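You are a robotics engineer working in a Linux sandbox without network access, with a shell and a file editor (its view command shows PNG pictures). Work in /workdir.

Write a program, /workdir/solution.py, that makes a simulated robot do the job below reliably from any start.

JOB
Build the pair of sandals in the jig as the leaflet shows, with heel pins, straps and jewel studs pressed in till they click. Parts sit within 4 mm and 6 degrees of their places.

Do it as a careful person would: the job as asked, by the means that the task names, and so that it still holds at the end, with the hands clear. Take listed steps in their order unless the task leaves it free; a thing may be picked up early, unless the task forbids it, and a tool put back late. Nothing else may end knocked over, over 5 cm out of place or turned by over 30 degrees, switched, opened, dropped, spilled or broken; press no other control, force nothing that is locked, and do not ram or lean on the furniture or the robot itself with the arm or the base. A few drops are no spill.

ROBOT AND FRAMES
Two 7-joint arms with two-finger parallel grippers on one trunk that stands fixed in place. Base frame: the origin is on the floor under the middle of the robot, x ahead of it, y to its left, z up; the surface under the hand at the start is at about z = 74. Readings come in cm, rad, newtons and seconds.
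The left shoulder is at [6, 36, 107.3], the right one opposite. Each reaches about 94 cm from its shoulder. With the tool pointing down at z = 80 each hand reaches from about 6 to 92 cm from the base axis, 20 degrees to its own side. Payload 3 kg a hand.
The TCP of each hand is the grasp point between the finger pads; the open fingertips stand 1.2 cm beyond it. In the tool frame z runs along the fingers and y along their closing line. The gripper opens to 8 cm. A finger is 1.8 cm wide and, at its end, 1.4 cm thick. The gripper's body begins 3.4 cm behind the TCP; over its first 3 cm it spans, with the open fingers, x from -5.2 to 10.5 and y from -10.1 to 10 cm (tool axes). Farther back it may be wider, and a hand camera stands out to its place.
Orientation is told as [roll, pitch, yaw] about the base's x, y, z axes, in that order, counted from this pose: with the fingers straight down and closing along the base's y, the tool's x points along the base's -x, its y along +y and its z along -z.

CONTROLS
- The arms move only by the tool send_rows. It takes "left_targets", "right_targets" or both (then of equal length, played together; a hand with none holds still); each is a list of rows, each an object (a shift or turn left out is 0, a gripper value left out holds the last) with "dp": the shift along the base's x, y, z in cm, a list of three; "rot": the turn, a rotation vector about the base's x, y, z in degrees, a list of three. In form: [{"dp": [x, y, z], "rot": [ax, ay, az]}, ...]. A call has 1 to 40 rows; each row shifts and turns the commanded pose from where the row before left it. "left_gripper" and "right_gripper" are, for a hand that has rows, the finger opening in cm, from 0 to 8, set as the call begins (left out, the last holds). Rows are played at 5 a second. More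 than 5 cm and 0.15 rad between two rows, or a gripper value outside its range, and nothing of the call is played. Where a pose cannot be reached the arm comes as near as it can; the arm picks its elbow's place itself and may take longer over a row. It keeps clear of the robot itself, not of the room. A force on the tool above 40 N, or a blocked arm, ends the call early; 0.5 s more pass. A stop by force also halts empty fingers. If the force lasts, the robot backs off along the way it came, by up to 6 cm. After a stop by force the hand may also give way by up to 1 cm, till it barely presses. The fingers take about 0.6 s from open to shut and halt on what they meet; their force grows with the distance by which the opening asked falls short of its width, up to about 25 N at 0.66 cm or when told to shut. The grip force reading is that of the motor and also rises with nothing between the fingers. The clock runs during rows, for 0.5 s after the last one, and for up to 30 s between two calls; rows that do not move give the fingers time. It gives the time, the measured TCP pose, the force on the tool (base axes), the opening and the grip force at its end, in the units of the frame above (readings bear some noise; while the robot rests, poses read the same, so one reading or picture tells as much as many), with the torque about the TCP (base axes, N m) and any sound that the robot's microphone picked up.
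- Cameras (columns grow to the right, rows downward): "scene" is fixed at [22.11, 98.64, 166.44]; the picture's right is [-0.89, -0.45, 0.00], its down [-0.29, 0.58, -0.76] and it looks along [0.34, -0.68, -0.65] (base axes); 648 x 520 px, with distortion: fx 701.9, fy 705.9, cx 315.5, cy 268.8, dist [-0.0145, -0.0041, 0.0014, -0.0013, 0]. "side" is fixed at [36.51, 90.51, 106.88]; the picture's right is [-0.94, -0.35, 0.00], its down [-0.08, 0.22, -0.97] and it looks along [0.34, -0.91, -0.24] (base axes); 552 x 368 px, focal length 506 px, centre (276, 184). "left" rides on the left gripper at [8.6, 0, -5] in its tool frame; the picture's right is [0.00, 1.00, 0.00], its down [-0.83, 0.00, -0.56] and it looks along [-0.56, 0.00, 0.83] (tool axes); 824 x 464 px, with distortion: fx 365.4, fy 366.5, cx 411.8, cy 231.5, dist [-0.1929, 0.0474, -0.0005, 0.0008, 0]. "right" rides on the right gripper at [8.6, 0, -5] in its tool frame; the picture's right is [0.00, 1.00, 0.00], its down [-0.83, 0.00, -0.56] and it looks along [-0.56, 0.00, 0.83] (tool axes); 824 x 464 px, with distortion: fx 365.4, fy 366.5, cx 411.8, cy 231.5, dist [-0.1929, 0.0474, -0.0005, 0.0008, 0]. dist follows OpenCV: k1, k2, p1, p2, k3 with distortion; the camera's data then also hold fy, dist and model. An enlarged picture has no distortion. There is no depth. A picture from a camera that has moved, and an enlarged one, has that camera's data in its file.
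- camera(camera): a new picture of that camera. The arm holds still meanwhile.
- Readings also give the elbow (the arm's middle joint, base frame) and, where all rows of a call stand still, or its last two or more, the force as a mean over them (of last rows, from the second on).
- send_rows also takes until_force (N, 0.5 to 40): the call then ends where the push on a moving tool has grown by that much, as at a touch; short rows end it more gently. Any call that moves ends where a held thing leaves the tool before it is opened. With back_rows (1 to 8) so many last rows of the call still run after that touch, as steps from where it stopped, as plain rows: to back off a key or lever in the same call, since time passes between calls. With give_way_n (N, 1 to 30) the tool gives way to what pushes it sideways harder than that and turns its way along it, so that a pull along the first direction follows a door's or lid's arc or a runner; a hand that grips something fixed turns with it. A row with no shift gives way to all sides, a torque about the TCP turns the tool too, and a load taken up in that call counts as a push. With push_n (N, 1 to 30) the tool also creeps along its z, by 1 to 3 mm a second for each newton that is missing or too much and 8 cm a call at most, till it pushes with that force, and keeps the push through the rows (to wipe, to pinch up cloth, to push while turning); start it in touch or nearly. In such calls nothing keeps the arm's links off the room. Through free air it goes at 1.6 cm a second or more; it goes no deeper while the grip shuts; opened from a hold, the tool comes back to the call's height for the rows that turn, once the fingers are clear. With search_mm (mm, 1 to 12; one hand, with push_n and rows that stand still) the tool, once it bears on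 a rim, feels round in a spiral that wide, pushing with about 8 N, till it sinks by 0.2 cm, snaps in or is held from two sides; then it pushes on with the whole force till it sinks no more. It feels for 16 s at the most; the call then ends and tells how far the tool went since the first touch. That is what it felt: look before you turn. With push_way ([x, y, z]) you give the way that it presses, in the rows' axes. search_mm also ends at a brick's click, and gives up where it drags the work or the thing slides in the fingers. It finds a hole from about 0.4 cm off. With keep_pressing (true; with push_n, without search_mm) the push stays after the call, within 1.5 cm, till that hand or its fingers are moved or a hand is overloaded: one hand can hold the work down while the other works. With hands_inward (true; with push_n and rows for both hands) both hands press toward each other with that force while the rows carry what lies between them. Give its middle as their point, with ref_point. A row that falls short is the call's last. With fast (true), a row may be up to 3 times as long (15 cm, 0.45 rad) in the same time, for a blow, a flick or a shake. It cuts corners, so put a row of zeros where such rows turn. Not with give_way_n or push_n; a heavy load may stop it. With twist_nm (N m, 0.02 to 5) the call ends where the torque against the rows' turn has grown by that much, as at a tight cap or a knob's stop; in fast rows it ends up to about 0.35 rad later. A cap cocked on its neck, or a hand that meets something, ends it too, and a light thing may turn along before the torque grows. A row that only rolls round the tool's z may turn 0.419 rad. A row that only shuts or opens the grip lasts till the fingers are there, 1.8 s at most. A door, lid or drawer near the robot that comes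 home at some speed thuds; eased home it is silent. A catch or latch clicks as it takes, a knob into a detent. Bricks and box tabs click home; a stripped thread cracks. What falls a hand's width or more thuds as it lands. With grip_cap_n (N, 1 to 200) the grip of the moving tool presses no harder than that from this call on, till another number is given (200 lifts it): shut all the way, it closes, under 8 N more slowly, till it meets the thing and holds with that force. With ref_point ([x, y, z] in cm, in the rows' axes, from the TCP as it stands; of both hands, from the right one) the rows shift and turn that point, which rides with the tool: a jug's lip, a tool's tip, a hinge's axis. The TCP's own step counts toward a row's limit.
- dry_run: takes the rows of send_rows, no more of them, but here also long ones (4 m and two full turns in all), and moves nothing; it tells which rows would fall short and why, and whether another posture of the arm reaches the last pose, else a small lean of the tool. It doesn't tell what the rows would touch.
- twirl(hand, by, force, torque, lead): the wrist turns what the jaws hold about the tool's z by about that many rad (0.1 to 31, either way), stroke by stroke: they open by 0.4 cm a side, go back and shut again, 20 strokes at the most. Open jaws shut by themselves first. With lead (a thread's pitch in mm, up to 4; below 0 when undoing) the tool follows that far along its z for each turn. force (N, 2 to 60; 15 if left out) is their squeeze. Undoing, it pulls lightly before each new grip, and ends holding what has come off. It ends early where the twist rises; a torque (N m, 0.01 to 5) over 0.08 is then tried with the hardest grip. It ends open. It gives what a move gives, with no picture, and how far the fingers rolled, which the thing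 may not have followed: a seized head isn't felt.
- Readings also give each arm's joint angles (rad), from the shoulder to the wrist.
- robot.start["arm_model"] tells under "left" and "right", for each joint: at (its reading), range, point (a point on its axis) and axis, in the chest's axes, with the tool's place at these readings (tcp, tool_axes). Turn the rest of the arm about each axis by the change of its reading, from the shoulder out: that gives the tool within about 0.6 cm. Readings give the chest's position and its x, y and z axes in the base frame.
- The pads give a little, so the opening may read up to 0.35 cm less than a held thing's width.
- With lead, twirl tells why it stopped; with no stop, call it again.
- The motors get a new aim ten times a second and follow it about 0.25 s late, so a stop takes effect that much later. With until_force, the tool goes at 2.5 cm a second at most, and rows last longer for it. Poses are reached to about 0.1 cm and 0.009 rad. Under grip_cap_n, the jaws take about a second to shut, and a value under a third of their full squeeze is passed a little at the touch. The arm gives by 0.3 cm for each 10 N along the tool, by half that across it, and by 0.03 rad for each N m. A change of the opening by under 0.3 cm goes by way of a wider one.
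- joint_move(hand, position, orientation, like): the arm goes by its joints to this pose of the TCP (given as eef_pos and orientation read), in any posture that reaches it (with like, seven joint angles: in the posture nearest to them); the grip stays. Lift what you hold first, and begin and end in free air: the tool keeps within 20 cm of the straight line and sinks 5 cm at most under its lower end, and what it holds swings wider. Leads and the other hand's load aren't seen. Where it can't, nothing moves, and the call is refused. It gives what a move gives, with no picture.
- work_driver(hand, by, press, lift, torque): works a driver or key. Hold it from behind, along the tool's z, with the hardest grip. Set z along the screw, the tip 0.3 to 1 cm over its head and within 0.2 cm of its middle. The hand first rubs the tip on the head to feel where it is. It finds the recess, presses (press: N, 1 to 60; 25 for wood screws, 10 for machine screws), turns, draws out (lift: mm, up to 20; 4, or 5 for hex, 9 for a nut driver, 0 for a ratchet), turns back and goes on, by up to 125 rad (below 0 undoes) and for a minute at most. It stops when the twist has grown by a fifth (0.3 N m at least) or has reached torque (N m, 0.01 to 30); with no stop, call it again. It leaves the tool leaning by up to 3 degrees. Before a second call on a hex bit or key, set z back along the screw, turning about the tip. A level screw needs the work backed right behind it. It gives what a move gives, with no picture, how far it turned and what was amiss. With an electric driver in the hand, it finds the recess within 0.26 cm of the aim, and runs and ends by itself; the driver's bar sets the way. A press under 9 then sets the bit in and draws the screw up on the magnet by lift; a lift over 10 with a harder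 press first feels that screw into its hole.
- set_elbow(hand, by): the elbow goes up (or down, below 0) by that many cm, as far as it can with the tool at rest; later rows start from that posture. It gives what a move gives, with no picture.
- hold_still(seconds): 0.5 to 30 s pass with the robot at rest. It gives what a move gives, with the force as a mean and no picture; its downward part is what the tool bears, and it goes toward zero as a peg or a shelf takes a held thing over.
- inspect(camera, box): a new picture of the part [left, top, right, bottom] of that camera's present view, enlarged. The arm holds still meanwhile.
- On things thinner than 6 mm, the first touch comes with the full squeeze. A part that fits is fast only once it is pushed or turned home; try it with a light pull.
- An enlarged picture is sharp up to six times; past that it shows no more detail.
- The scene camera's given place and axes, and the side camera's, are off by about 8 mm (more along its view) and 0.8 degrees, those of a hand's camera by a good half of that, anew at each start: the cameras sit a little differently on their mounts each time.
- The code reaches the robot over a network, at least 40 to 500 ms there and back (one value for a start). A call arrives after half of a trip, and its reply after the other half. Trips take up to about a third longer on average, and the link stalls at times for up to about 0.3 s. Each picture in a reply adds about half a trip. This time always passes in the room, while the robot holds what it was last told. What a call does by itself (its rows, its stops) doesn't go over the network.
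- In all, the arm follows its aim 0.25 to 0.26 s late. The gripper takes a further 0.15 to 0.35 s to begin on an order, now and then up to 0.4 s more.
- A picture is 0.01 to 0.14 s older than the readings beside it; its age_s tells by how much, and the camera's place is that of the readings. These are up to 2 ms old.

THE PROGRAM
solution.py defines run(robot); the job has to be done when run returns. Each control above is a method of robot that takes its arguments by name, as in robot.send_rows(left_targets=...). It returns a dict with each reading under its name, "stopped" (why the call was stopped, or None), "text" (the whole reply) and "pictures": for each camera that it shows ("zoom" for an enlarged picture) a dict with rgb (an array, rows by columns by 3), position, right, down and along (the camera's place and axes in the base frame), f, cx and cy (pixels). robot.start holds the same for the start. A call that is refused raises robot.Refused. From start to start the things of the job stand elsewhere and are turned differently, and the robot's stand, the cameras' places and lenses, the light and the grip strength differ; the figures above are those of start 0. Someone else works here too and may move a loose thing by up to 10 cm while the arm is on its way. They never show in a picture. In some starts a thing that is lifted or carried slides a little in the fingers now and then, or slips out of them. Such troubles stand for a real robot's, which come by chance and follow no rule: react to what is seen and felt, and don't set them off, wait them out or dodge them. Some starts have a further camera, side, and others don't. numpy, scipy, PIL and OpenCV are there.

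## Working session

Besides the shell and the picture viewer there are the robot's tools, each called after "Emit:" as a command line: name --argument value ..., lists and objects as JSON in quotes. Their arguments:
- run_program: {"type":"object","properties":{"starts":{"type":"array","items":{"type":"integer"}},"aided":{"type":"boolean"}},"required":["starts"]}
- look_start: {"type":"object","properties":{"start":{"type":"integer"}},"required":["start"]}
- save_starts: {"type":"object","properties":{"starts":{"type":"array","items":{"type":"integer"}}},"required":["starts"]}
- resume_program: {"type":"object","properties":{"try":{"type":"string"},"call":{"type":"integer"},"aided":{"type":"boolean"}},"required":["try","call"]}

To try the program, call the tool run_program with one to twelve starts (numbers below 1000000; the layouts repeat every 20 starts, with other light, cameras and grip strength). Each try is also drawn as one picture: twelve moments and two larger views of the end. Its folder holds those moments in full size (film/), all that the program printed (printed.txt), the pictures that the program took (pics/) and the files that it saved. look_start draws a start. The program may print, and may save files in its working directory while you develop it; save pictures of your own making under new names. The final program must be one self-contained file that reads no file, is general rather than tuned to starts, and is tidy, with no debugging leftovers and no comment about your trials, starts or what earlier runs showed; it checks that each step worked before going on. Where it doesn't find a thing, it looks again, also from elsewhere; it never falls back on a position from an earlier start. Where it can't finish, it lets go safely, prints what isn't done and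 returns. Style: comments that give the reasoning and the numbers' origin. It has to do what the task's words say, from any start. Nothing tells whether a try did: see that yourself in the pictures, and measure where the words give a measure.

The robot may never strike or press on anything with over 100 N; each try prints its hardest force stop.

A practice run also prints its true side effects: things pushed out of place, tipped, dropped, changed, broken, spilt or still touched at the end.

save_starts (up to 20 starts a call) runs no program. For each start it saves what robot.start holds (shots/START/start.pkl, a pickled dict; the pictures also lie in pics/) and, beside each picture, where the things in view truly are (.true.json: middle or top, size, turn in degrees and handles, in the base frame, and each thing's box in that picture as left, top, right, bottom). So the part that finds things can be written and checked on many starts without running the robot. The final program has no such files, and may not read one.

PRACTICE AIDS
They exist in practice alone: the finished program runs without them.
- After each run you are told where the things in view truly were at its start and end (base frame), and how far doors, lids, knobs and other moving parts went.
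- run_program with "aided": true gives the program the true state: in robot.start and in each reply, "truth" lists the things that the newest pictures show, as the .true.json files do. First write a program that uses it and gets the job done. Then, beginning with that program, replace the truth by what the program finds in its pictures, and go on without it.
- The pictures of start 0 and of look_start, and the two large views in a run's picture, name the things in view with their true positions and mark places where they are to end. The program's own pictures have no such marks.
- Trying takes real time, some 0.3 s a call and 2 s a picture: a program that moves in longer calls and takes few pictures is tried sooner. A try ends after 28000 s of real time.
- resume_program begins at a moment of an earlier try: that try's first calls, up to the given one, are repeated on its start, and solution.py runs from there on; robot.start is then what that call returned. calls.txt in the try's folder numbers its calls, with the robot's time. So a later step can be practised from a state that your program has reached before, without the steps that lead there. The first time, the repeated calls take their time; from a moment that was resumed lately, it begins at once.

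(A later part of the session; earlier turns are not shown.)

```bash
cd /workdir && cat src/d_search.py
```

```text
# ---------------------------------------------------------------- finding loose parts

HUES = ("black", "beige", "grey", "brown", "blue", "gold", "edge")
SEEN = 0.6      # the least score at which a part counts as seen; wrong readings score about 0.2 to 0.5
CLEAR = 0.76    # from this score on, no look-alike is to be feared
NARROWING = (0.8, 0.5, 0.3, 0.2, 0.12, 0.08)        # cm to each side of an edge in which a fit looks for it


class Ground:
    """Height of the highest thing at each spot of the table, in cells of 0.1 cm."""

    CELL, CORNER, SIZE = 0.1, np.array([-36.0, -72.0]), (920, 1440)

    def __init__(self, solids):
        self.heights, self.widened = np.zeros(self.SIZE, np.float32), {}
        layers = []
        for solid in solids:
            count = 1 if np.allclose(solid[0, :, :2], solid[-1, :, :2], atol=0.3) else 100
            rings = np.linspace(solid[0], solid[-1], count + 1)
            layers += [(upper[0, 2], lower) for lower, upper in zip(rings, rings[1:])]
        for height, outline in sorted(layers, key=lambda layer: layer[0]):
            cv2.fillConvexPoly(self.heights, self.cells(outline)[:, ::-1].astype(np.int32), float(height))

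    def bearing(self, parts):
        """This ground with parts lying on it."""
        other = copy.copy(self)
        other.heights, other.widened = self.heights.copy(), {}
        for part in parts:
            cloud = apply(part.at, part.shape.cloud)
            np.maximum.at(other.heights, tuple(self.cells(cloud).T), np.float32(cloud[:, 2]))
        return other

    def cells(self, points):
        return np.clip(((points[..., :2] - self.CORNER) / self.CELL + 0.5).astype(int), 0, np.array(self.SIZE) - 1)

    def at(self, points, within):
        """The greatest height within so many cm of each point, or the least if within is negative."""
        size = 2 * round(abs(within) / self.CELL) + 1
        if (within > 0, size) not in self.widened:
            disc = cv2.getStructuringElement(cv2.MORPH_ELLIPSE if size < 16 else cv2.MORPH_RECT, (size, size))
            self.widened[within > 0, size] = (cv2.dilate if within > 0 else cv2.erode)(self.heights, disc)
        cells = self.cells(points)
        return self.widened[within > 0, size][cells[..., 0], cells[..., 1]]


def spins(shape, degrees=15):
    """The turns about its own axis after which a part is the same."""
    return [pose(rotation=turn(Z, spin)) for spin in np.arange(0, 360, max(360 / shape.symmetry, degrees))]


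def twin(shape, at, like):
    """Of the poses in which a part looks the same, the one nearest to another pose."""
    if shape.symmetry == ROUND:
        return pose(at[:3, 3], align(like[:3, 2], at[:3, 2]) @ like[:3, :3])
    return max((at @ spin for spin in spins(shape)), key=lambda other: np.sum(other[:3, :3] * like[:3, :3]))


def stable(shape, down):
    """A part rests with this way down if tipping it 7 degrees to any side lifts its middle."""
    corners = shape.hull - shape.middle
    tipped = unit(down + 0.12 * ring(circle(0, 0, 1, 8), 0) @ align(Z, down).T)
    return (corners @ tipped.T).max(axis=0).min() > (corners @ down).max()


def stances(shape):
    """The ways in which a part can rest, as rotations from upright. Upright, as in a rack, comes first."""
    corners, downs = shape.hull - shape.middle, [-Z]
    for down in sorted(ConvexHull(corners).equations[:, :3], key=lambda d: (corners @ d).max()):
        if stable(shape, down):
            if shape.symmetry == ROUND:
                down = np.array([np.hypot(*down[:2]), 0, down[2]])
            twins = [down, down * [-1, -1, 1]][:shape.symmetry]
            if min(angle(other, downs).min() for other in twins) > (12 if shape.radius > 5 else 30):
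                downs.append(down)
    return [align(down, -Z) for down in downs]


class Template:
    """What the colour volume should hold round a part in one stance, measured from its anchor.

    Mostly the faces that look upward count: the steep ones of a shiny part mirror the bench. A fringe
    beside the part has to lack its colour, so that it doesn't match inside something larger. Polished
    steel may take on any colour, so there the upper edges count as much, and one of them is the anchor.
    """

    def __init__(self, shape, stance, count):
        skin = shape.skin @ stance.T
        hues = np.array([HUES.index(c) for c in shape.colours])[shape.skin_solid]
        up = (shape.skin_normal @ stance.T)[:, 2]
        weight = np.cumsum(np.maximum(up + 0.25, 0) ** 2)
        inner = np.searchsorted(weight, (np.arange(count) + 0.5) / count * weight[-1])
        around = (skin[inner][:, None] + ring(circle(0, 0, 0.9, 6), 0)).reshape(-1, 3)
        outer = np.nonzero(cKDTree(skin[:, :2]).query(around[:, :2])[0] > 0.55)[0]
        outer = outer[np.linspace(0, len(outer) - 1, count // 2).astype(int)]
        points, self.hues = np.r_[skin[inner], around[outer]], np.r_[hues[inner], hues[inner[outer // 6]]]
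        self.weights = np.float32([1 / count] * count + [-1 / count] * len(outer))
        self.hue = np.bincount(hues[inner]).argmax()
        if shape.polished:
            upper = shape.edge[shape.sharp & (np.maximum(shape.normal1 @ stance[2], shape.normal2 @ stance[2]) > 0.5)]
            upper = upper[np.linspace(0, len(upper) - 1, count).astype(int)] @ stance.T
            self.hue = HUES.index("edge")
            points, self.hues = np.r_[points, upper], np.r_[self.hues, [self.hue] * count]
            self.hues[count:count + len(outer)] = self.hue
            self.weights = np.r_[self.weights * np.repeat([0.3, 1], [count, len(outer)]), [0.7 / count] * count]
        own = points[(self.hues == self.hue) & (self.weights > 0)]
        anchor = own[np.linalg.norm(own - own.mean(axis=0), axis=1).argmin()]
        self.points, self.height, self.part = points - anchor, anchor[2] - skin[:, 2].min(), pose(-anchor, stance)


STANCES = {name: stances(shape) for name, shape in SHAPES.items()}
PROPPED = {"shank": [turn(Y, degrees) for degrees in (-32, 14, 28, 180, 142)]}      # it often leans on a rack
TEMPLATES = {name: [(Template(shape, s, 36), Template(shape, s, 140)) for s in STANCES[name] + PROPPED.get(name, [])]
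             for name, shape in SHAPES.items()}


class Volume:
    """For each colour and each spot over the table: 1 if all views show that colour there, -1 if all
    show bare bench. Another part's colour counts as 0, for that part may only stand in front, and so
    does whatever the bench or a known part accounts for."""

    CELL, SPARE = 0.35, 12      # spare layers below and above keep a template's points inside

    def __init__(self, views, low, high, bench, known):
        self.low = np.array([low[0], low[1], -self.SPARE * self.CELL])
        rows, columns = np.ceil((np.array(high) - low) / self.CELL).astype(int)
        heights = np.arange(0, 8.5, self.CELL)
        total = np.zeros((2, len(heights), rows, columns, 4), np.float32)
        for view in views:
            votes, tops = self.votes(view, bench, known)
            halves = [np.ascontiguousarray(half) for half in np.split(votes, 2, axis=2)]
            lens = np.array([[view.f, 0, view.cx], [0, view.f, view.cy], [0, 0, 3]]) / 3 @ view.pose[:3, :3].T
            for layer, height in enumerate(heights):
                plane = lens @ np.c_[Y * self.CELL, X * self.CELL, np.r_[low, height] - view.pose[:3, 3]]
                for sums, half in zip(total, halves):
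                    sums[layer] += cv2.warpPerspective(cv2.copyTo(half, np.uint8(tops < height + 0.5)), plane,
                                                       (columns, rows), flags=cv2.WARP_INVERSE_MAP | cv2.INTER_LINEAR)
        total = np.concatenate(np.moveaxis(total, -1, 1))
        self.values = np.zeros((len(HUES), len(heights) + 2 * self.SPARE, rows, columns), np.float32)
        self.values[:, :self.SPARE - 1] = -1
        self.values[:, self.SPARE:-self.SPARE] = total[:-1] / np.maximum(total[-1], 1.5 * 255)
        # Edges are thin, so they get a halo by which a rough guess can find them.
        self.values[-1] = (self.values[-1] + ndimage.maximum_filter(self.values[-1], (5, 3, 3))) / 2
        self.strides = np.array([columns, 1, rows * columns])

    def votes(self, view, bench, known):
        """For every third pixel the colours' chances and its worth, and the height of the fixed thing there."""
        scale = 0.8 * view.f / view.pose[2, 3]
        margin = int(0.5 * scale) + 3
        if view.votes is None:
            depths, clutter = view.depths(bench.triangles), view.depths(mesh(bench.clutter))
            rays = view.rays(np.moveaxis(np.indices(depths.shape)[::-1], 0, -1) * 3)
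            tops = view.pose[2, 3] + rays[..., 2] / (rays @ view.pose[:3, 2]) * depths
            # A far view is coarse, and the leaflets' drawings have every colour of the kit.
            plain = ~ndimage.binary_dilation((clutter <= depths) & (clutter < 500), iterations=2)
            worth = np.clip(-30 * rays[..., 2] / view.pose[2, 3], 0, 1.2) * (rays[..., 2] < -0.2) * plain * view.valid[::3, ::3]
            bare = np.float32(view.coat(("green", "jig", "wood")))
            steps = view.steps(scale, self.CELL) * 510 - 255
            steps[view.cover(list(BENCH.corners[np.unique(BENCH.ends[BENCH.sharp], axis=0)]) + MARKINGS, margin) & (steps > -40)] = -40
            coats = [view.coat((hue,)) - bare for hue in HUES[:-1]] + [steps, np.full_like(bare, 255)]
            view.votes = np.float32(np.stack([cv2.blur(c, (3, 3))[::3, ::3] * worth for c in coats], axis=-1)), tops
        votes = view.votes[0].copy()
        for part in known:
            cover = view.cover([apply(part.at, part.shape.hull)], margin)[::3, ::3]
            if part.shape.paint == ("black",):      # steel that lies on it stands out all the same
                cover &= votes[..., HUES.index("grey")] < 0.4 * votes[..., -1]
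            for hue in map(HUES.index, part.shape.paint + ("edge",)):
                votes[cover, hue] = np.minimum(votes[cover, hue], -0.15 * votes[cover, -1])
        return votes, view.votes[1]

    def cells(self, offsets):
        return np.rint(offsets / self.CELL).astype(np.int32) @ self.strides

    def match(self, template, cells):
        return self.values.take(cells + template.hues * self.values[0].size, mode="clip") @ template.weights

    def seeds(self, hue, spacing):
        """The spot that has a colour most clearly, out of each small block that has it at all."""
        layer, row, column = np.nonzero(self.values[hue] > 0.25)
        spots = (np.c_[row, column, layer] * self.CELL + self.low)[np.argsort(-self.values[hue, layer, row, column])]
        return spots[np.unique(np.floor(spots / spacing) @ [1, 1e3, 1e6], return_index=True)[1]]

    def guesses(self, name, ground, most):
        """Likely poses of a part: every turn of every stance at every spot of its colour, then refined."""
        shape, rough = SHAPES[name], []
        for number, (coarse, fine) in enumerate(TEMPLATES[name]):
            spots = self.seeds(coarse.hue, 1.05 if shape.radius > 8 else 0.7)
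            lowest, give = spots[:, 2] - coarse.height, 0.5 + 0.2 * shape.radius
            spots = spots[(lowest > -give) & (lowest < ground.at(spots, min(shape.radius, 6)) + give) & (ground.at(spots, 0) < 11)]
            span = 360 / shape.symmetry if abs(coarse.part[2, 2]) > 0.99 else 360
            turns = Rotation.from_rotvec(np.outer(np.arange(0, span, min(30, 60 / shape.radius)), Z), degrees=True).as_matrix()
            cells = self.cells(spots - self.low)[:, None]
            scores = np.array([self.match(coarse, cells + self.cells(coarse.points @ t.T)) for t in turns])
            best = [np.unravel_index(flat, scores.shape) for flat in np.argsort(-scores.ravel())[:300]]
            rough += [(scores[t, s], pose(spots[s], turns[t]) @ fine.part, number) for t, s in best if scores[t, s] > 0.1]
        refined = [(*self.refine(shape, TEMPLATES[name][number][1], at), number)
                   for _, at, number in varied(shape, rough, 1.2, 3 * most)]
        return [at for score, at, _ in varied(shape, refined, 0.6, most) if score > 0.2]

    def refine(self, shape, template, at):
        """Climbs to the best match nearby: tries small moves at random and follows the best tenth."""
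        at, random = at @ inverse(template.part), np.random.default_rng(0)
        for size in (1, 1, 0.8, 0.6, 0.45, 0.3):
            steps = random.normal(size=(90, 6)) * size * np.r_[0.3, 0.3, 0.3, [min(0.2, 0.9 / shape.radius)] * 3]
            turns = Rotation.from_rotvec(steps[:, 3:]).as_matrix() @ at[:3, :3]
            points = template.points @ turns.transpose(0, 2, 1) + (at[:3, 3] + steps[:, :3])[:, None]
            scores = self.match(template, self.cells(points - self.low))
            best = np.argsort(-scores)[:8]
            at = twisted(at, steps[best].mean(axis=0), at[:3, 3])
        return scores[best].mean(), at @ template.part


def apart(shape, a, b):
    """How far a part's ends lie apart in two poses (b may be many); turns that look alike don't count."""
    ends = np.c_[shape.centre + np.r_[np.eye(3), -np.eye(3)] * shape.radius * 0.7, np.ones(6)].T
    ends = ends[:, 2::3] if shape.symmetry == ROUND else ends
    twins = [ends, ends * [[-1], [-1], [1], [1]]][:shape.symmetry]
    return np.min([np.linalg.norm(a @ ends - b @ other, axis=-2).mean(axis=-1) for other in twins], axis=0)


def varied(shape, guesses, distance, most):
    """The best of these (score, pose, stance) that lie apart from one another.

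    Some places and stances match more easily than others, so each counts less once it has had a turn.
    """
    if not guesses:
        return []
    scores, poses, numbers = (np.array(column) for column in zip(*guesses))
    middles, kept = (poses @ np.r_[shape.centre, 1])[:, :2], []
    while len(kept) < most and np.isfinite(scores.max()):
        best = scores.argmax()
        kept.append(guesses[best])
        near, alike = np.linalg.norm(middles - middles[best], axis=1) < 1 + shape.radius / 2, numbers == numbers[best]
        scores = np.where(apart(shape, poses[best], poses) > distance, scores - near * (0.05 + 0.06 * alike), -np.inf)
    return kept


def settled(name, at, ground):
    """The pose in which a part would rest on level ground, if it is within 25 degrees of one."""
    shape, down = SHAPES[name], -at[2, :3]
    downs = np.array([-stance[2] @ spin[:3, :3].T for stance in STANCES[name] for spin in spins(shape, 5)])
    nearest = downs[angle(downs, down).argmin()]
    if angle(nearest, down) > 25:
        return None
    middle = apply(at, shape.centre)
    at = pose(middle, align(at[:3, :3] @ nearest, -Z)) @ shifted(at, -middle)
    points = apply(at, shape.points)
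    return shifted(at, -Z * np.clip((points[:, 2] - ground.at(points, 0)).min(), -0.6, 0.6))


def painted(shape, at, views, blockers):
    """The share of a part's visible, upward faces that the views show in the part's own colours.

    Polished steel may show any colour, but where it is black it is only a sole's empty groove.
    """
    shown = weight = 0.0
    some = np.s_[::max(1, len(shape.skin) // 150)]
    normals = shape.skin_normal[some] @ at[:3, :3].T
    points = apply(at, shape.skin[some]) + 0.03 * normals
    for view in views:
        facing = dots(normals, unit(view.pose[:3, 3] - points))
        index = np.nonzero((facing > 0.2) & view.shows(points))[0]
        if len(index):
            index = index[~view.hides(points[index], np.concatenate([apply(at, shape.triangles), *blockers]))]
            worth = facing[index] * np.maximum(normals[index, 2] + 0.25, 0.1) ** 2
            coat = 255 - view.coat(("black",)) if shape.polished else view.coat(shape.paint)
            shown += worth @ view.look_up(coat, view.project(points[index])) / 255
            weight += worth.sum()
    return shown / max(weight, 1e-6)


def best_views(shape, at, views, blockers, most):
    """The views that show most of a part, and largest."""
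    points = apply(at, shape.skin[::max(1, len(shape.skin) // 24)]) + 0.15 * Z
    worth = []
    for view in views:
        shown = points[view.shows(points)]
        clear = (~view.hides(shown, np.concatenate(blockers))).sum() / len(points) if len(shown) else 0
        worth.append(clear ** 2 * min(view.f / np.linalg.norm(points[0] - view.pose[:3, 3]), 40) * (clear > 0.3))
    return [views[i] for i in np.argsort(worth)[::-1][:most] if worth[i] > 0]


class Part:
    """One part of the kit where it was last seen, with the share of its outline that was found there."""

    def __init__(self, name, at, score=0, views=()):
        self.name, self.shape, self.at, self.score, self.views = name, SHAPES[name], at, score, list(views)
        self.fitted = self.examined = False
        self.laid = 0           # how often it has been laid aside
        self.checks = 0         # how often it has been checked in a seat since it was put there
        self.failures = []      # the grips that went wrong on it

    def doubt(self):
        """It may have moved, so it is to be looked at again before it is handled."""
        self.score, self.examined = 0, False

    def adopt(self, reading):
        self.name, self.shape, self.at, self.score, self.views = reading.name, reading.shape, reading.at, reading.score, reading.views

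    def points(self):
        return apply(self.at, self.shape.points)

    def triangles(self):
        return apply(self.at, self.shape.triangles)

    def centre(self):
        return apply(self.at, self.shape.centre)

    def overlaps(self, other):
        """Whether one of the two takes up room of the other, as two readings of one thing do."""
        far = np.linalg.norm(self.centre() - other.centre()) > self.shape.radius + other.shape.radius
        if far or set(self.shape.paint).isdisjoint(other.shape.paint):
            return False
        a, b = self.points(), other.points()
        return max((cKDTree(a).query(b)[0] < 0.3).mean(), (cKDTree(b).query(a)[0] < 0.3).mean()) > 0.17


def look_alikes(part, wanted):
    """Other readings of the same blob: the part turned end for end or over, and its sister part."""
    sisters = {"left": "right", "right": "left", "tall": "low", "low": "tall"}
    first, *rest = part.name.split()
    names = {part.name, " ".join([sisters.get(first, first)] + rest)}
    slope = turn(Y, np.degrees(np.arctan(-np.polyfit(*part.shape.skin[:, ::2].T, 1)[0])) * (part.shape.radius > 5))
    half_turns = [np.eye(3)] + [turn(axis, 180) for axis in slope.T][:1 if part.shape.symmetry > 1 else 3]
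    slides = (0, -1.2, 1.2) if part.shape.polished else (0,)        # its long, straight edges fit at any of these
    if part.shape.radius < 1.5:        # all but a ball, so any stance may be the true one
        return [(part.name, pose(part.centre(), turn(Z, heading) @ stance) @ pose(-part.shape.centre))
                for stance in STANCES[part.name] for heading in range(0, 360, 360 if abs(stance[2, 2]) > 0.99 else 60)]
    return [(name, part.at @ pose(part.shape.middle + slide * slope[:, 0], half) @ pose(-SHAPES[name].middle))
            for name in sorted(names & set(wanted)) for half in half_turns for slide in slides]


class Bench:
    """What is known of the work place, in the bench's frame."""

    def __init__(self):
        self.parts, self.phantoms = [], []      # phantoms: finds that a closer look didn't bear out
        self.put_up(leaflet(-25, 25))

    def put_up(self, stand):
        self.clutter = CLUTTER + [stand]
        self.triangles, self.bare = mesh(JIG + WOOD + self.clutter), Ground(JIG + STEEL + WOOD + self.clutter)
        self.solid = Ground(JIG + BOARDS + RESTS + self.clutter)        # less the holders, whose holes a part may stand in

    def find_leaflet(self, views):
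        """The leaflet behind the jig isn't fixed to the racks; till it is found it is taken to be wider."""
        shape = Shape([leaflet(-21, 21)], colours=["grey"], step=0.5)
        known = slack((0.7, 0.7, 0.01), (0.01, 0.01, 2))
        at, score, _ = max((fit(shape, pose((0, y, 0)), views, (0.8, 0.5, 0.3, 0.2, 0.12), known, [mesh(WOOD)])
                            for y in np.arange(-4.8, 5, 1.2)), key=lambda found: found[1])
        if score > 0.45:
            self.put_up(apply(at, leaflet(-21.4, 21.4)))

    def missing(self):
        return list((collections.Counter(KIT) - collections.Counter(part.name for part in self.parts)).elements())

    def others(self, *parts):
        return [p for p in self.parts if p not in parts]

    def blockers(self, parts, near):
        """Triangles of the fixed things, and of those parts that are close enough to hide this point.

        The parts are taken as 0.15 cm lower, so that a sole doesn't hide what lies in its groove.
        """
        return [self.triangles] + [p.triangles() - 0.15 * Z for p in parts if np.linalg.norm(p.centre() - near) < p.shape.radius + 12]

    def judge(self, name, at, views, others, ground, tilt=15):
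        """Fits a guess to the pictures. It scores less if it has the wrong colour, floats or sinks in."""
        shape = SHAPES[name]
        blockers = self.blockers(others, apply(at, shape.centre))
        views = best_views(shape, at, views, blockers, 4)
        if len(views) < 2:
            return Part(name, at, 0, views)
        at, edges, visible = fit(shape, at, views, NARROWING, slack(0.6, (tilt, tilt, 15)), blockers)
        points = apply(at, shape.points)
        floats, sinks = (points[:, 2] - ground.at(points, 0.3)).min(), (self.solid.at(points, -0.5) - points[:, 2]).max()
        rests = np.interp(max(floats, sinks), [0.25, 1], [1, 0.5])
        colour = np.interp(painted(shape, at, views, blockers), [0.2, 0.55], [0.5, 1])
        return Part(name, at, edges * rests * colour * np.interp(visible, [0.2, 0.6], [0.6, 1]), views)

    def best_reading(self, find, readings, views, others, ground):
        """Tries other readings of a find; one that rests on level ground is the likelier."""
        scored = [(find.score, find)]
        for name, at in readings:
            level = settled(name, at, ground)
            tries = [(0.04, level, 0.3)] * (level is not None) + [(0, at, 15)] * bool(level is None or SHAPES[name].radius > 4)
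            for bonus, start, tilt in tries:
                part = self.judge(name, start, views, others, ground, tilt)
                scored.append((part.score + bonus, part))
        return max(scored, key=lambda reading: reading[0])[1]

    def read_again(self, part, views, thorough=False):
        """A new reading of a known part; a thorough one also weighs its look-alikes."""
        others = self.others(part)
        ground, names = self.bare.bearing(others), self.missing() + [part.name]
        find = self.judge(part.name, part.at, views, others, ground)
        readings = look_alikes(find, names) if thorough else [(find.name, find.at)]
        return self.best_reading(find, readings, views, others, ground)

    def search(self, views, low, high):
        """Adds the missing parts that lie between two corners, the clearest first, and returns the doubtful finds.

        What is found is taken out of the colour volume, so that fainter things stand out in the next pass.
        """
        def new(find):
            return find.name in self.missing() and not any(map(find.overlaps, self.parts)) and not any(
                p.name == find.name and apart(p.shape, p.at, find.at) < 1 for p in self.phantoms)

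        explained, finds = None, []
        for needed, most in ((CLEAR, 2), (0.68, 5), (SEEN, 12)):
            wanted = self.missing()
            if wanted and explained != len(self.parts):
                explained, volume = len(self.parts), Volume(views, low, high, self, self.parts)
                ground = self.bare.bearing(self.parts)
            finds = [self.judge(name, at, views, self.parts, ground) for name in sorted(set(wanted))
                     for at in volume.guesses(name, ground, most + wanted.count(name))]
            finds.sort(key=lambda p: -p.score)
            for find in finds:
                if find.score > needed - 0.22 and new(find):
                    best = self.best_reading(find, look_alikes(find, self.missing()), views, self.parts, ground)
                    if best.score > needed and new(best):
                        self.parts.append(best)
        return list(filter(new, finds))
```

```bash
cd /workdir && cat src/a_base.py src/b_models.py
```

```text
import collections
import copy
import functools
import itertools

import cv2
import numpy as np
from scipy import ndimage
from scipy.spatial import ConvexHull, cKDTree
from scipy.spatial.transform import Rotation

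X, Y, Z = np.eye(3)
HANDS = ("left", "right")
SIDE = {"left": 1, "right": -1}
OTHER = {"left": "right", "right": "left"}
ROUND = 360     # the symmetry of a turned part


# ---------------------------------------------------------------- poses (4 x 4, cm)

def turn(axis, degrees):
    """Rotation matrix about an axis."""
    return Rotation.from_rotvec(unit(axis) * np.radians(degrees)).as_matrix()


def pose(position=(0, 0, 0), rotation=np.eye(3)):
    result = np.eye(4)
    result[:3, :3], result[:3, 3] = rotation, position
    return result


def inverse(a):
    return pose(-a[:3, :3].T @ a[:3, 3], a[:3, :3].T)


def apply(a, points):
    return np.asarray(points) @ a[:3, :3].T + a[:3, 3]


def shifted(a, by):
    return pose(a[:3, 3] + by, a[:3, :3])


def twisted(a, twist, about):
    """The pose shifted by twist[:3] and turned by the rotation vector twist[3:] about a point."""
    rotation = Rotation.from_rotvec(twist[3:]).as_matrix()
    return pose(about + twist[:3] - rotation @ about, rotation) @ a


def unit(v):
    v = np.asarray(v, float)
    return v / np.maximum(np.linalg.norm(v, axis=-1, keepdims=True), 1e-12)


def dots(a, b):
    return np.einsum("...i,...i", a, b)


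def turn_between(a, b):
    """Rotation vector (rad, outer axes) that takes pose a's axes to pose b's."""
    return Rotation.from_matrix(b[:3, :3] @ a[:3, :3].T).as_rotvec()


def angle(a, b):
    """Degrees between two directions."""
    return np.degrees(np.arccos(np.clip(dots(unit(a), unit(b)), -1, 1)))


def align(a, b):
    """The smallest rotation that takes direction a to direction b."""
    axis = np.cross(a, b)
    if np.linalg.norm(axis) < 1e-9:
        axis = np.cross(a, X if abs(unit(a)[0]) < 0.9 else Y)
    return turn(axis, angle(a, b))


def blend(a, b, share):
    """The pose that lies this share of the straight way from a to b."""
    rotation = Rotation.from_rotvec(turn_between(a, b) * share).as_matrix()
    return pose(a[:3, 3] + (b[:3, 3] - a[:3, 3]) * share, rotation @ a[:3, :3])


# ---------------------------------------------------------------- shapes
# A solid is a stack of rings, an array (rings, corners, 3), closed at both ends.

def ring(outline, z):
    return np.c_[outline, np.full(len(outline), z)]


def circle(x, y, radius, corners=14):
    a = np.arange(corners) * 2 * np.pi / corners
    return np.c_[x + radius * np.cos(a), y + radius * np.sin(a)]


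def rectangle(x0, x1, y0, y1):
    return np.array([[x0, y0], [x1, y0], [x1, y1], [x0, y1]], float)


def box(x0, x1, y0, y1, z0, z1):
    return np.array([ring(rectangle(x0, x1, y0, y1), z) for z in (z0, z1)])


def lathe(x, y, profile, corners=14):
    """A round solid from (radius, z) pairs."""
    return np.array([ring(circle(x, y, r, corners), z) for r, z in profile])


def slab(stations, thickness):
    """A bent plate from rows of x, right edge's y, left edge's y and the underside's z."""
    return np.array([[[x, y0, z], [x, y1, z], [x, y1, z + thickness], [x, y0, z + thickness]]
                     for x, y0, y1, z in stations])


def mirrored(solids):
    return [s * [1, -1, 1] for s in solids]


def triangles_of(solid):
    """Corner numbers of a solid's triangles, wound so that their normals point outward."""
    count, k = solid.shape[:2]
    faces = [(0, j + 1, j) for j in range(1, k - 1)]
    faces += [tuple((count - 1) * k + np.array([0, j, j + 1])) for j in range(1, k - 1)]
    for i, j in itertools.product(range(count - 1), range(k)):
        a, b = i * k + j, i * k + (j + 1) % k
        faces += [(a, b, b + k), (a, b + k, a + k)]
    faces = np.array(faces)
    volume = np.linalg.det(solid.reshape(-1, 3)[faces]).sum()
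    return faces if volume > 0 else faces[:, ::-1]


def mesh(solids):
    return np.concatenate([s.reshape(-1, 3)[triangles_of(s)] for s in solids])


def scatter(triangles, spacing):
    """Points spread over triangles by a low-discrepancy sequence, and the triangle that each lies on."""
    a, b, c = triangles.transpose(1, 0, 2)
    areas = np.cumsum(np.linalg.norm(np.cross(b - a, c - a), axis=1) / 2)
    which = np.searchsorted(areas, np.arange(spacing ** 2 / 2, areas[-1], spacing ** 2))
    uv = np.outer(np.arange(len(which)), [0.754878, 0.569840]) % 1
    uv = np.where(uv.sum(axis=1, keepdims=True) > 1, 1 - uv, uv)
    return a[which] + (b - a)[which] * uv[:, :1] + (c - a)[which] * uv[:, 1:], which


class Shape:
    """A rigid thing: triangles, sample points along its edges, and sample points on its skin.

    marks are closed lines drawn on a face (rims of holes and slots), each with that face's normal.
    colours names one colour for each solid. symmetry counts the turns about z that look alike.
    """

    def __init__(self, solids, marks=(), colours=(), step=0.2, symmetry=1, polished=False):
        self.solids, self.colours, self.symmetry, self.polished = solids, colours, symmetry, polished
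        self.paint = tuple(sorted(set(colours)))
        corners, faces, owner = [], [], []
        for number, solid in enumerate(solids):
            own = triangles_of(solid)
            faces += list(own + len(corners))
            owner += [number] * len(own)
            corners += list(solid.reshape(-1, 3))
        self.triangles = np.array(corners)[np.array(faces)]
        a, b, c = self.triangles.transpose(1, 0, 2)
        normals = unit(np.cross(b - a, c - a))
        self.centre = (np.min(corners, axis=0) + np.max(corners, axis=0)) / 2
        self.radius = np.linalg.norm(corners - self.centre, axis=1).max()
        self.hull = np.array(corners)[ConvexHull(corners).vertices]

        sides = {}
        for face, normal in zip(faces, normals):
            for i in range(3):
                sides.setdefault(tuple(sorted((face[i], face[i - 1]))), []).append(normal)
        edges = [(*ends, *n) for ends, n in sides.items() if n[0] @ n[1] < 0.9995]
        for line, normal in marks:
            first, k = len(corners), len(line)
            edges += [(first + i, first + (i + 1) % k, normal, normal) for i in range(k)]
            corners += list(line)
        self.corners = np.array(corners)
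        ends = np.array([e[:2] for e in edges])
        lengths = np.linalg.norm(np.diff(self.corners[ends], axis=1)[:, 0], axis=1)
        counts = np.maximum(1, np.round(lengths / step)).astype(int)
        which = np.repeat(np.arange(len(edges)), counts)
        self.ends, self.share = ends[which], np.concatenate([(np.arange(n) + 0.5) / n for n in counts])
        start, run = self.corners[self.ends[:, 0]], np.diff(self.corners[self.ends], axis=1)[:, 0]
        self.edge = start + run * self.share[:, None]
        self.tangent = unit(run)
        self.length = (lengths / counts)[which]
        self.normal1, self.normal2 = (np.array([e[i] for e in edges], float)[which] for i in (2, 3))
        agree = dots(self.normal1, self.normal2)
        self.mark = agree > 0.9999
        self.sharp = (agree < 0.55) | self.mark             # a crease of over 57 degrees, or a mark

        self.skin, which = scatter(self.triangles, 1.5 * step)
        self.skin_normal, self.skin_solid = normals[which], np.array(owner)[which]
        self.middle = self.skin.mean(axis=0)
        self.points = np.vstack([self.skin, self.edge[self.sharp][::2], self.hull])

    def cloud(self):
        """Points close enough together to leave no gap in a map of 0.1 cm cells."""
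        return np.vstack([scatter(self.triangles, 0.1)[0], self.edge, self.hull])


# ---------------------------------------------------------------- colours
# Mean and spread of log(red / green), log(green / blue) and log brightness, sampled from pictures
# of the kit after scaling each picture so that the wood has the mean given here.

COLOURS = {
    "green": ((-0.26, 0.19, 4.6), (0.04, 0.03, 0.3)),
    "jig": ((-0.115, 0.13, 4.75), (0.03, 0.025, 0.25)),
    "wood": ((0.21, 0.42, 4.7), (0.04, 0.055, 0.35)),
    "black": ((0.06, 0.07, 3.8), (0.05, 0.045, 0.27)),
    "beige": ((0.16, 0.23, 5.05), (0.028, 0.035, 0.2)),
    "grey": ((0.055, 0.11, 4.78), (0.05, 0.055, 0.33)),
    "brown": ((0.37, 0.31, 4.15), (0.06, 0.05, 0.3)),
    "blue": ((-0.48, -0.42, 4.45), (0.18, 0.18, 0.35)),
    "gold": ((0.05, 0.65, 4.15), (0.15, 0.16, 0.4)),
}


# ---------------------------------------------------------------- the kit
# All sizes were measured in enlarged pictures of the kit, to about 0.02 cm. Each part's frame has x
# toward the toe and z up, and its origin on the face that it sits on: on the pin's axis for the
# heel stack, between the tabs for a strap.

def pegs(z, height):
    return [lathe(x, 0, [(0.3, z), (0.3, z + height - 0.37), (0.09, z + height)], 10) for x in (-1.2, 1.2)]


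def holes(z, radius=0.34):
    """The rims of the pin's hole and the pegs' holes, on the underside and at this height."""
    return [(ring(circle(x, 0, r), height), normal) for x, r in ((0, 0.29), (-1.2, radius), (1.2, radius))
            for height, normal in ((z, Z), (0, -Z))]


def heel_outline(length, width):
    half = np.array([[-2.3, 0.29], [-2.16, 0.87], [-1.64, 1.42], [-0.88, 1.73], [0, 1.8], [0.88, 1.73], [1.7, 1.36]])
    return np.r_[half * [1, -1], half[::-1]] * [length, width]


# The left sole: x, inner edge, outer edge, underside. The footbed is 0.05 cm narrower on each side.
SOLE = np.array([
    [-2.8, -0.58, 0.58, 0], [-2.5, -1.3, 1.3, 0], [-1.8, -2.09, 2.09, 0], [-0.6, -2.7, 2.7, 0],
    [1.0, -2.77, 2.77, 0], [2.4, -2.79, 2.8, 0], [3.6, -2.6, 2.85, -0.28], [6.2, -1.92, 3.09, -1.93],
    [9.0, -2.84, 3.56, -3.68], [10.5, -3.5, 3.76, -4], [12.0, -3.9, 3.9, -4], [13.85, -3.89, 3.89, -4],
    [15.95, -3.59, 3.59, -4], [17.75, -3.3, 2.45, -4], [19.0, -3.06, 1.0, -4], [19.65, -2.76, -0.15, -4],
    [19.8, -2.36, -0.85, -4]])
SLOTS = {"tall strap": (11.9, 3.15), "low strap": (15.9, 2.8)}
# Half of each strap's outer face as (y, z), from the foot of a leg to the crown.
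ARCH = {"tall strap": np.array([[3.28, 0], [3.47, 1.5], [3.06, 2.9], [2.2, 4.06], [1.04, 4.6]]),
        "low strap": np.array([[2.93, 0], [3.08, 0.92], [2.73, 1.84], [1.93, 2.58], [0.93, 2.88]])}
BAND = {"tall strap": 2.4, "low strap": 1.8}


def arch_height(x):
    return np.interp(x, SOLE[:, 0], SOLE[:, 3])


def plate(side, thickness, inset, marks, colour):
    stations = SOLE + [0, inset, -inset, 0]
    if side < 0:
        stations = stations[:, [0, 2, 1, 3]] * [1, -1, -1, 1]
    slots = [(ring(rectangle(x - 0.75, x + 0.75, s * y - 0.19, s * y + 0.19), thickness - 4), Z)
             for x, y in SLOTS.values() for s in (1, -1)]
    return Shape([slab(stations, thickness)], marks + slots, [colour], step=0.3)


def sole(side):
    x = np.array([-2.15, 2.4, 3.6, 6.2, 8.55])
    groove = np.c_[x, np.full(5, -0.9), arch_height(x) + 0.6]
    return plate(side, 0.6, 0, [(np.r_[groove, groove[::-1] * [1, -1, 1]], Z)] + holes(0.4), "black")


def strap(name):
    outer = np.r_[ARCH[name], ARCH[name][::-1] * [-1, 1]]
    n = unit(np.diff(outer, axis=0))[:, ::-1] * [-1, 1]
    inner = outer + 0.25 * np.r_[n[:1], (n[1:] + n[:-1]) / (1 + dots(n[1:], n[:-1]))[:, None], n[-1:]]
    w, y = BAND[name] / 2, SLOTS[name][1]
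    band = np.array([[[-w, *a], [w, *a], [w, *b], [-w, *b]] for a, b in zip(outer, inner)])
    tab = np.array([ring(rectangle(-a, a, y - b, y + b), z)
                    for a, b, z in ((0.55, 0.04, -0.92), (0.69, 0.125, -0.62), (0.69, 0.125, 0))])
    marks = [(ring(circle(0, 0, 0.27), 4.6), Z)] if name == "tall strap" else []
    return Shape([band, tab] + mirrored([tab]), marks, ["grey", "black", "black"], symmetry=2)


SHAPES = {
    "heel tip": Shape([np.array([ring(heel_outline(1, 1), z) for z in (0, 0.6)])] + pegs(0.6, 1.2),
                      holes(0.6)[:2], ["black"] * 3, step=0.15),
    "heel": Shape([np.array([ring(heel_outline(1, 1), 0), ring(heel_outline(1.055, 1.09), 1.7),
                             ring(heel_outline(1.18, 1.42), 3.4)])] + pegs(3.4, 1.03),
                  [hole for i, hole in enumerate(holes(3.4)) if i not in (2, 4)], ["grey", "black", "black"]),
    "left sole": sole(1),
    "right sole": sole(-1),
    "shank": Shape([slab([(x, -0.75, 0.75, arch_height(x)) for x in (-1.95, 2.4, 3.6, 6.2, 8.35)], 0.16)],
                   holes(0.16, 0.35), ["grey"], polished=True),
    "left footbed": plate(1, 0.5, 0.05, holes(0.5), "beige"),
    "right footbed": plate(-1, 0.5, 0.05, holes(0.5), "beige"),
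    "pin": Shape([lathe(0, 0, [(1.7, 0), (1.66, 0.32), (1.46, 0.42)], 20),
                  lathe(0, 0, [(0.04, -4.73), (0.25, -4.3), (0.25, 0)], 10)],
                 colours=["brown", "grey"], step=0.15, symmetry=ROUND),
    "tall strap": strap("tall strap"),
    "low strap": strap("low strap"),
    "stud": Shape([lathe(0, 0, [(0.99, 0), (1.0, 0.52), (0.88, 0.64)], 20),
                   lathe(0, 0, [(0.8, 0.64), (0.47, 1.03)], 10),
                   lathe(0, 0, [(0.15, -0.58), (0.22, -0.4), (0.22, 0)], 8)],
                  colours=["gold", "blue", "gold"], step=0.12, symmetry=ROUND),
}
KIT = [name for name in SHAPES for _ in range(1 if name.split()[0] in HANDS else 2)]


# ---------------------------------------------------------------- the bench
# The jig and the two racks that are fixed beside it. The origin is on the table, midway between the
# two heel nests; x runs toward the toes.

JIG_TOP = 0.8
NEST = 5.0      # y of the left nest


def bench_solids():
    top = JIG_TOP
    rails = [box(-2.72, -2.39, NEST - 0.98, NEST + 0.98, top, top + 0.3),
             box(1.83, 2.16, NEST - 1.18, NEST + 1.18, top, top + 0.3)]
    rails += [box(-0.75, 0.75, y - 0.16, y + 0.16, top, top + 0.3) for y in (NEST - 2.06, NEST + 2.06)]
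    stops = [lathe(x, y, [(0.3, top), (0.3, top + 0.62), (0.12, top + 0.88)], 8)
             for x, y in ((13, 9.3), (13, 0.7), (20.2, 3.5))]
    bolts = [lathe(x, 9.2, [(0.45, top), (0.45, top + 0.18)], 6) for x in (-2.6, 20)]
    boards = [box(-2.8, 19.97, 11.5, 37.8, 0, 0.4), box(20.03, 22.4, 11.5, 34.5, 0, 0.4),
              box(22.44, 31.68, 1.2, 34.5, 0, 0.4)]
    rests = [box(-2.4, 1.8, 12.5, 37.1, 0.4, 5), box(13.2, 17.2, 12.5, 31.5, 0.4, 1), box(7.2, 8.2, 34.6, 37, 0.4, 2.4)]
    holders = [box(20.4, 22, 32.8, 34.4, 0.4, 2), box(23.1, 25.7, 22.8, 30.8, 0.4, 1.6),
               box(28.5, 31.1, 22.8, 30.8, 0.4, 1.6), box(26.2, 28.2, 17.4, 19.4, 0.4, 5.4)]
    return [solids + mirrored(solids) for solids in (rails + stops + bolts, boards, rests, holders)]


STEEL, BOARDS, RESTS, HOLDERS = bench_solids()
JIG, WOOD = [box(-3.55, 20.95, -10.16, 10.16, 0, JIG_TOP)], BOARDS + RESTS + HOLDERS
BENCH = Shape(JIG + STEEL + WOOD, colours=["wood"], step=0.4)
# The jig's lettering and the holders' tops with their holes: edges there aren't a part's.
MARKINGS = [ring(rectangle(12, 14, side * 2.2, side * 7.8), JIG_TOP) for side in (1, -1)] + [solid[1] for solid in HOLDERS]


def leaflet(y0, y1):
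    """A leaflet on its stand: 29 cm high, leaning back by 30 degrees."""
    return np.array([ring(rectangle(x, 52, y0, y1), z) for x, z in ((31.5, 0), (48.2, 29))])


# What stands round the racks and has to be left alone: the wall, the leaflets, the holders and the wooden sole
# of another kit on the left, and a heap of cloth on the right.
CLUTTER = [box(51.5, 56, -110, 90, 0, 60), leaflet(49, 90), leaflet(-110, -69),
           box(1.6, 8.9, 42.8, 46.5, 0, 3), box(1.1, 9.5, 43.2, 46, 0, 4.45), box(0.9, 9.7, 49.1, 52.9, 0, 6.2),
           box(15, 24, 46.8, 72, 0, 2),
           box(11, 22, -51, -46.3, 0, 4.5), box(8, 34, -85, -51, 0, 12)]


# ---------------------------------------------------------------- the hand (tool frame)

TOOL_DOWN = np.diag([-1.0, 1, -1])
CAMERA = pose((8.6, 0, -5), np.c_[Y, unit([-0.8265, 0, -0.5629]), unit([-0.5629, 0, 0.8265])])
FINGERTIP = 1.25


def finger_solids(opening):
    """Each finger as its pad, the plate behind the pad, and the slanting shaft."""
    profile = ((0.88, -0.5), (0.88, 0.98), (0.55, FINGERTIP))
    pad, backing = (np.array([ring(rectangle(-w, w, a, b), z) for w, z in profile]) for a, b in ((0, 0.9), (0.9, 1.4)))
    shaft = np.array([ring(rectangle(-w, w, a, b), z) for w, a, b, z in (
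        (1.1, 1.1, 2.6, -3.4), (1.1, 1.71, 2.55, -2.4), (0.88, 0.82, 1.51, -0.5))])
    one = [s + [0, opening / 2, 0] for s in (pad, backing, shaft)]
    return one + mirrored(one)
```

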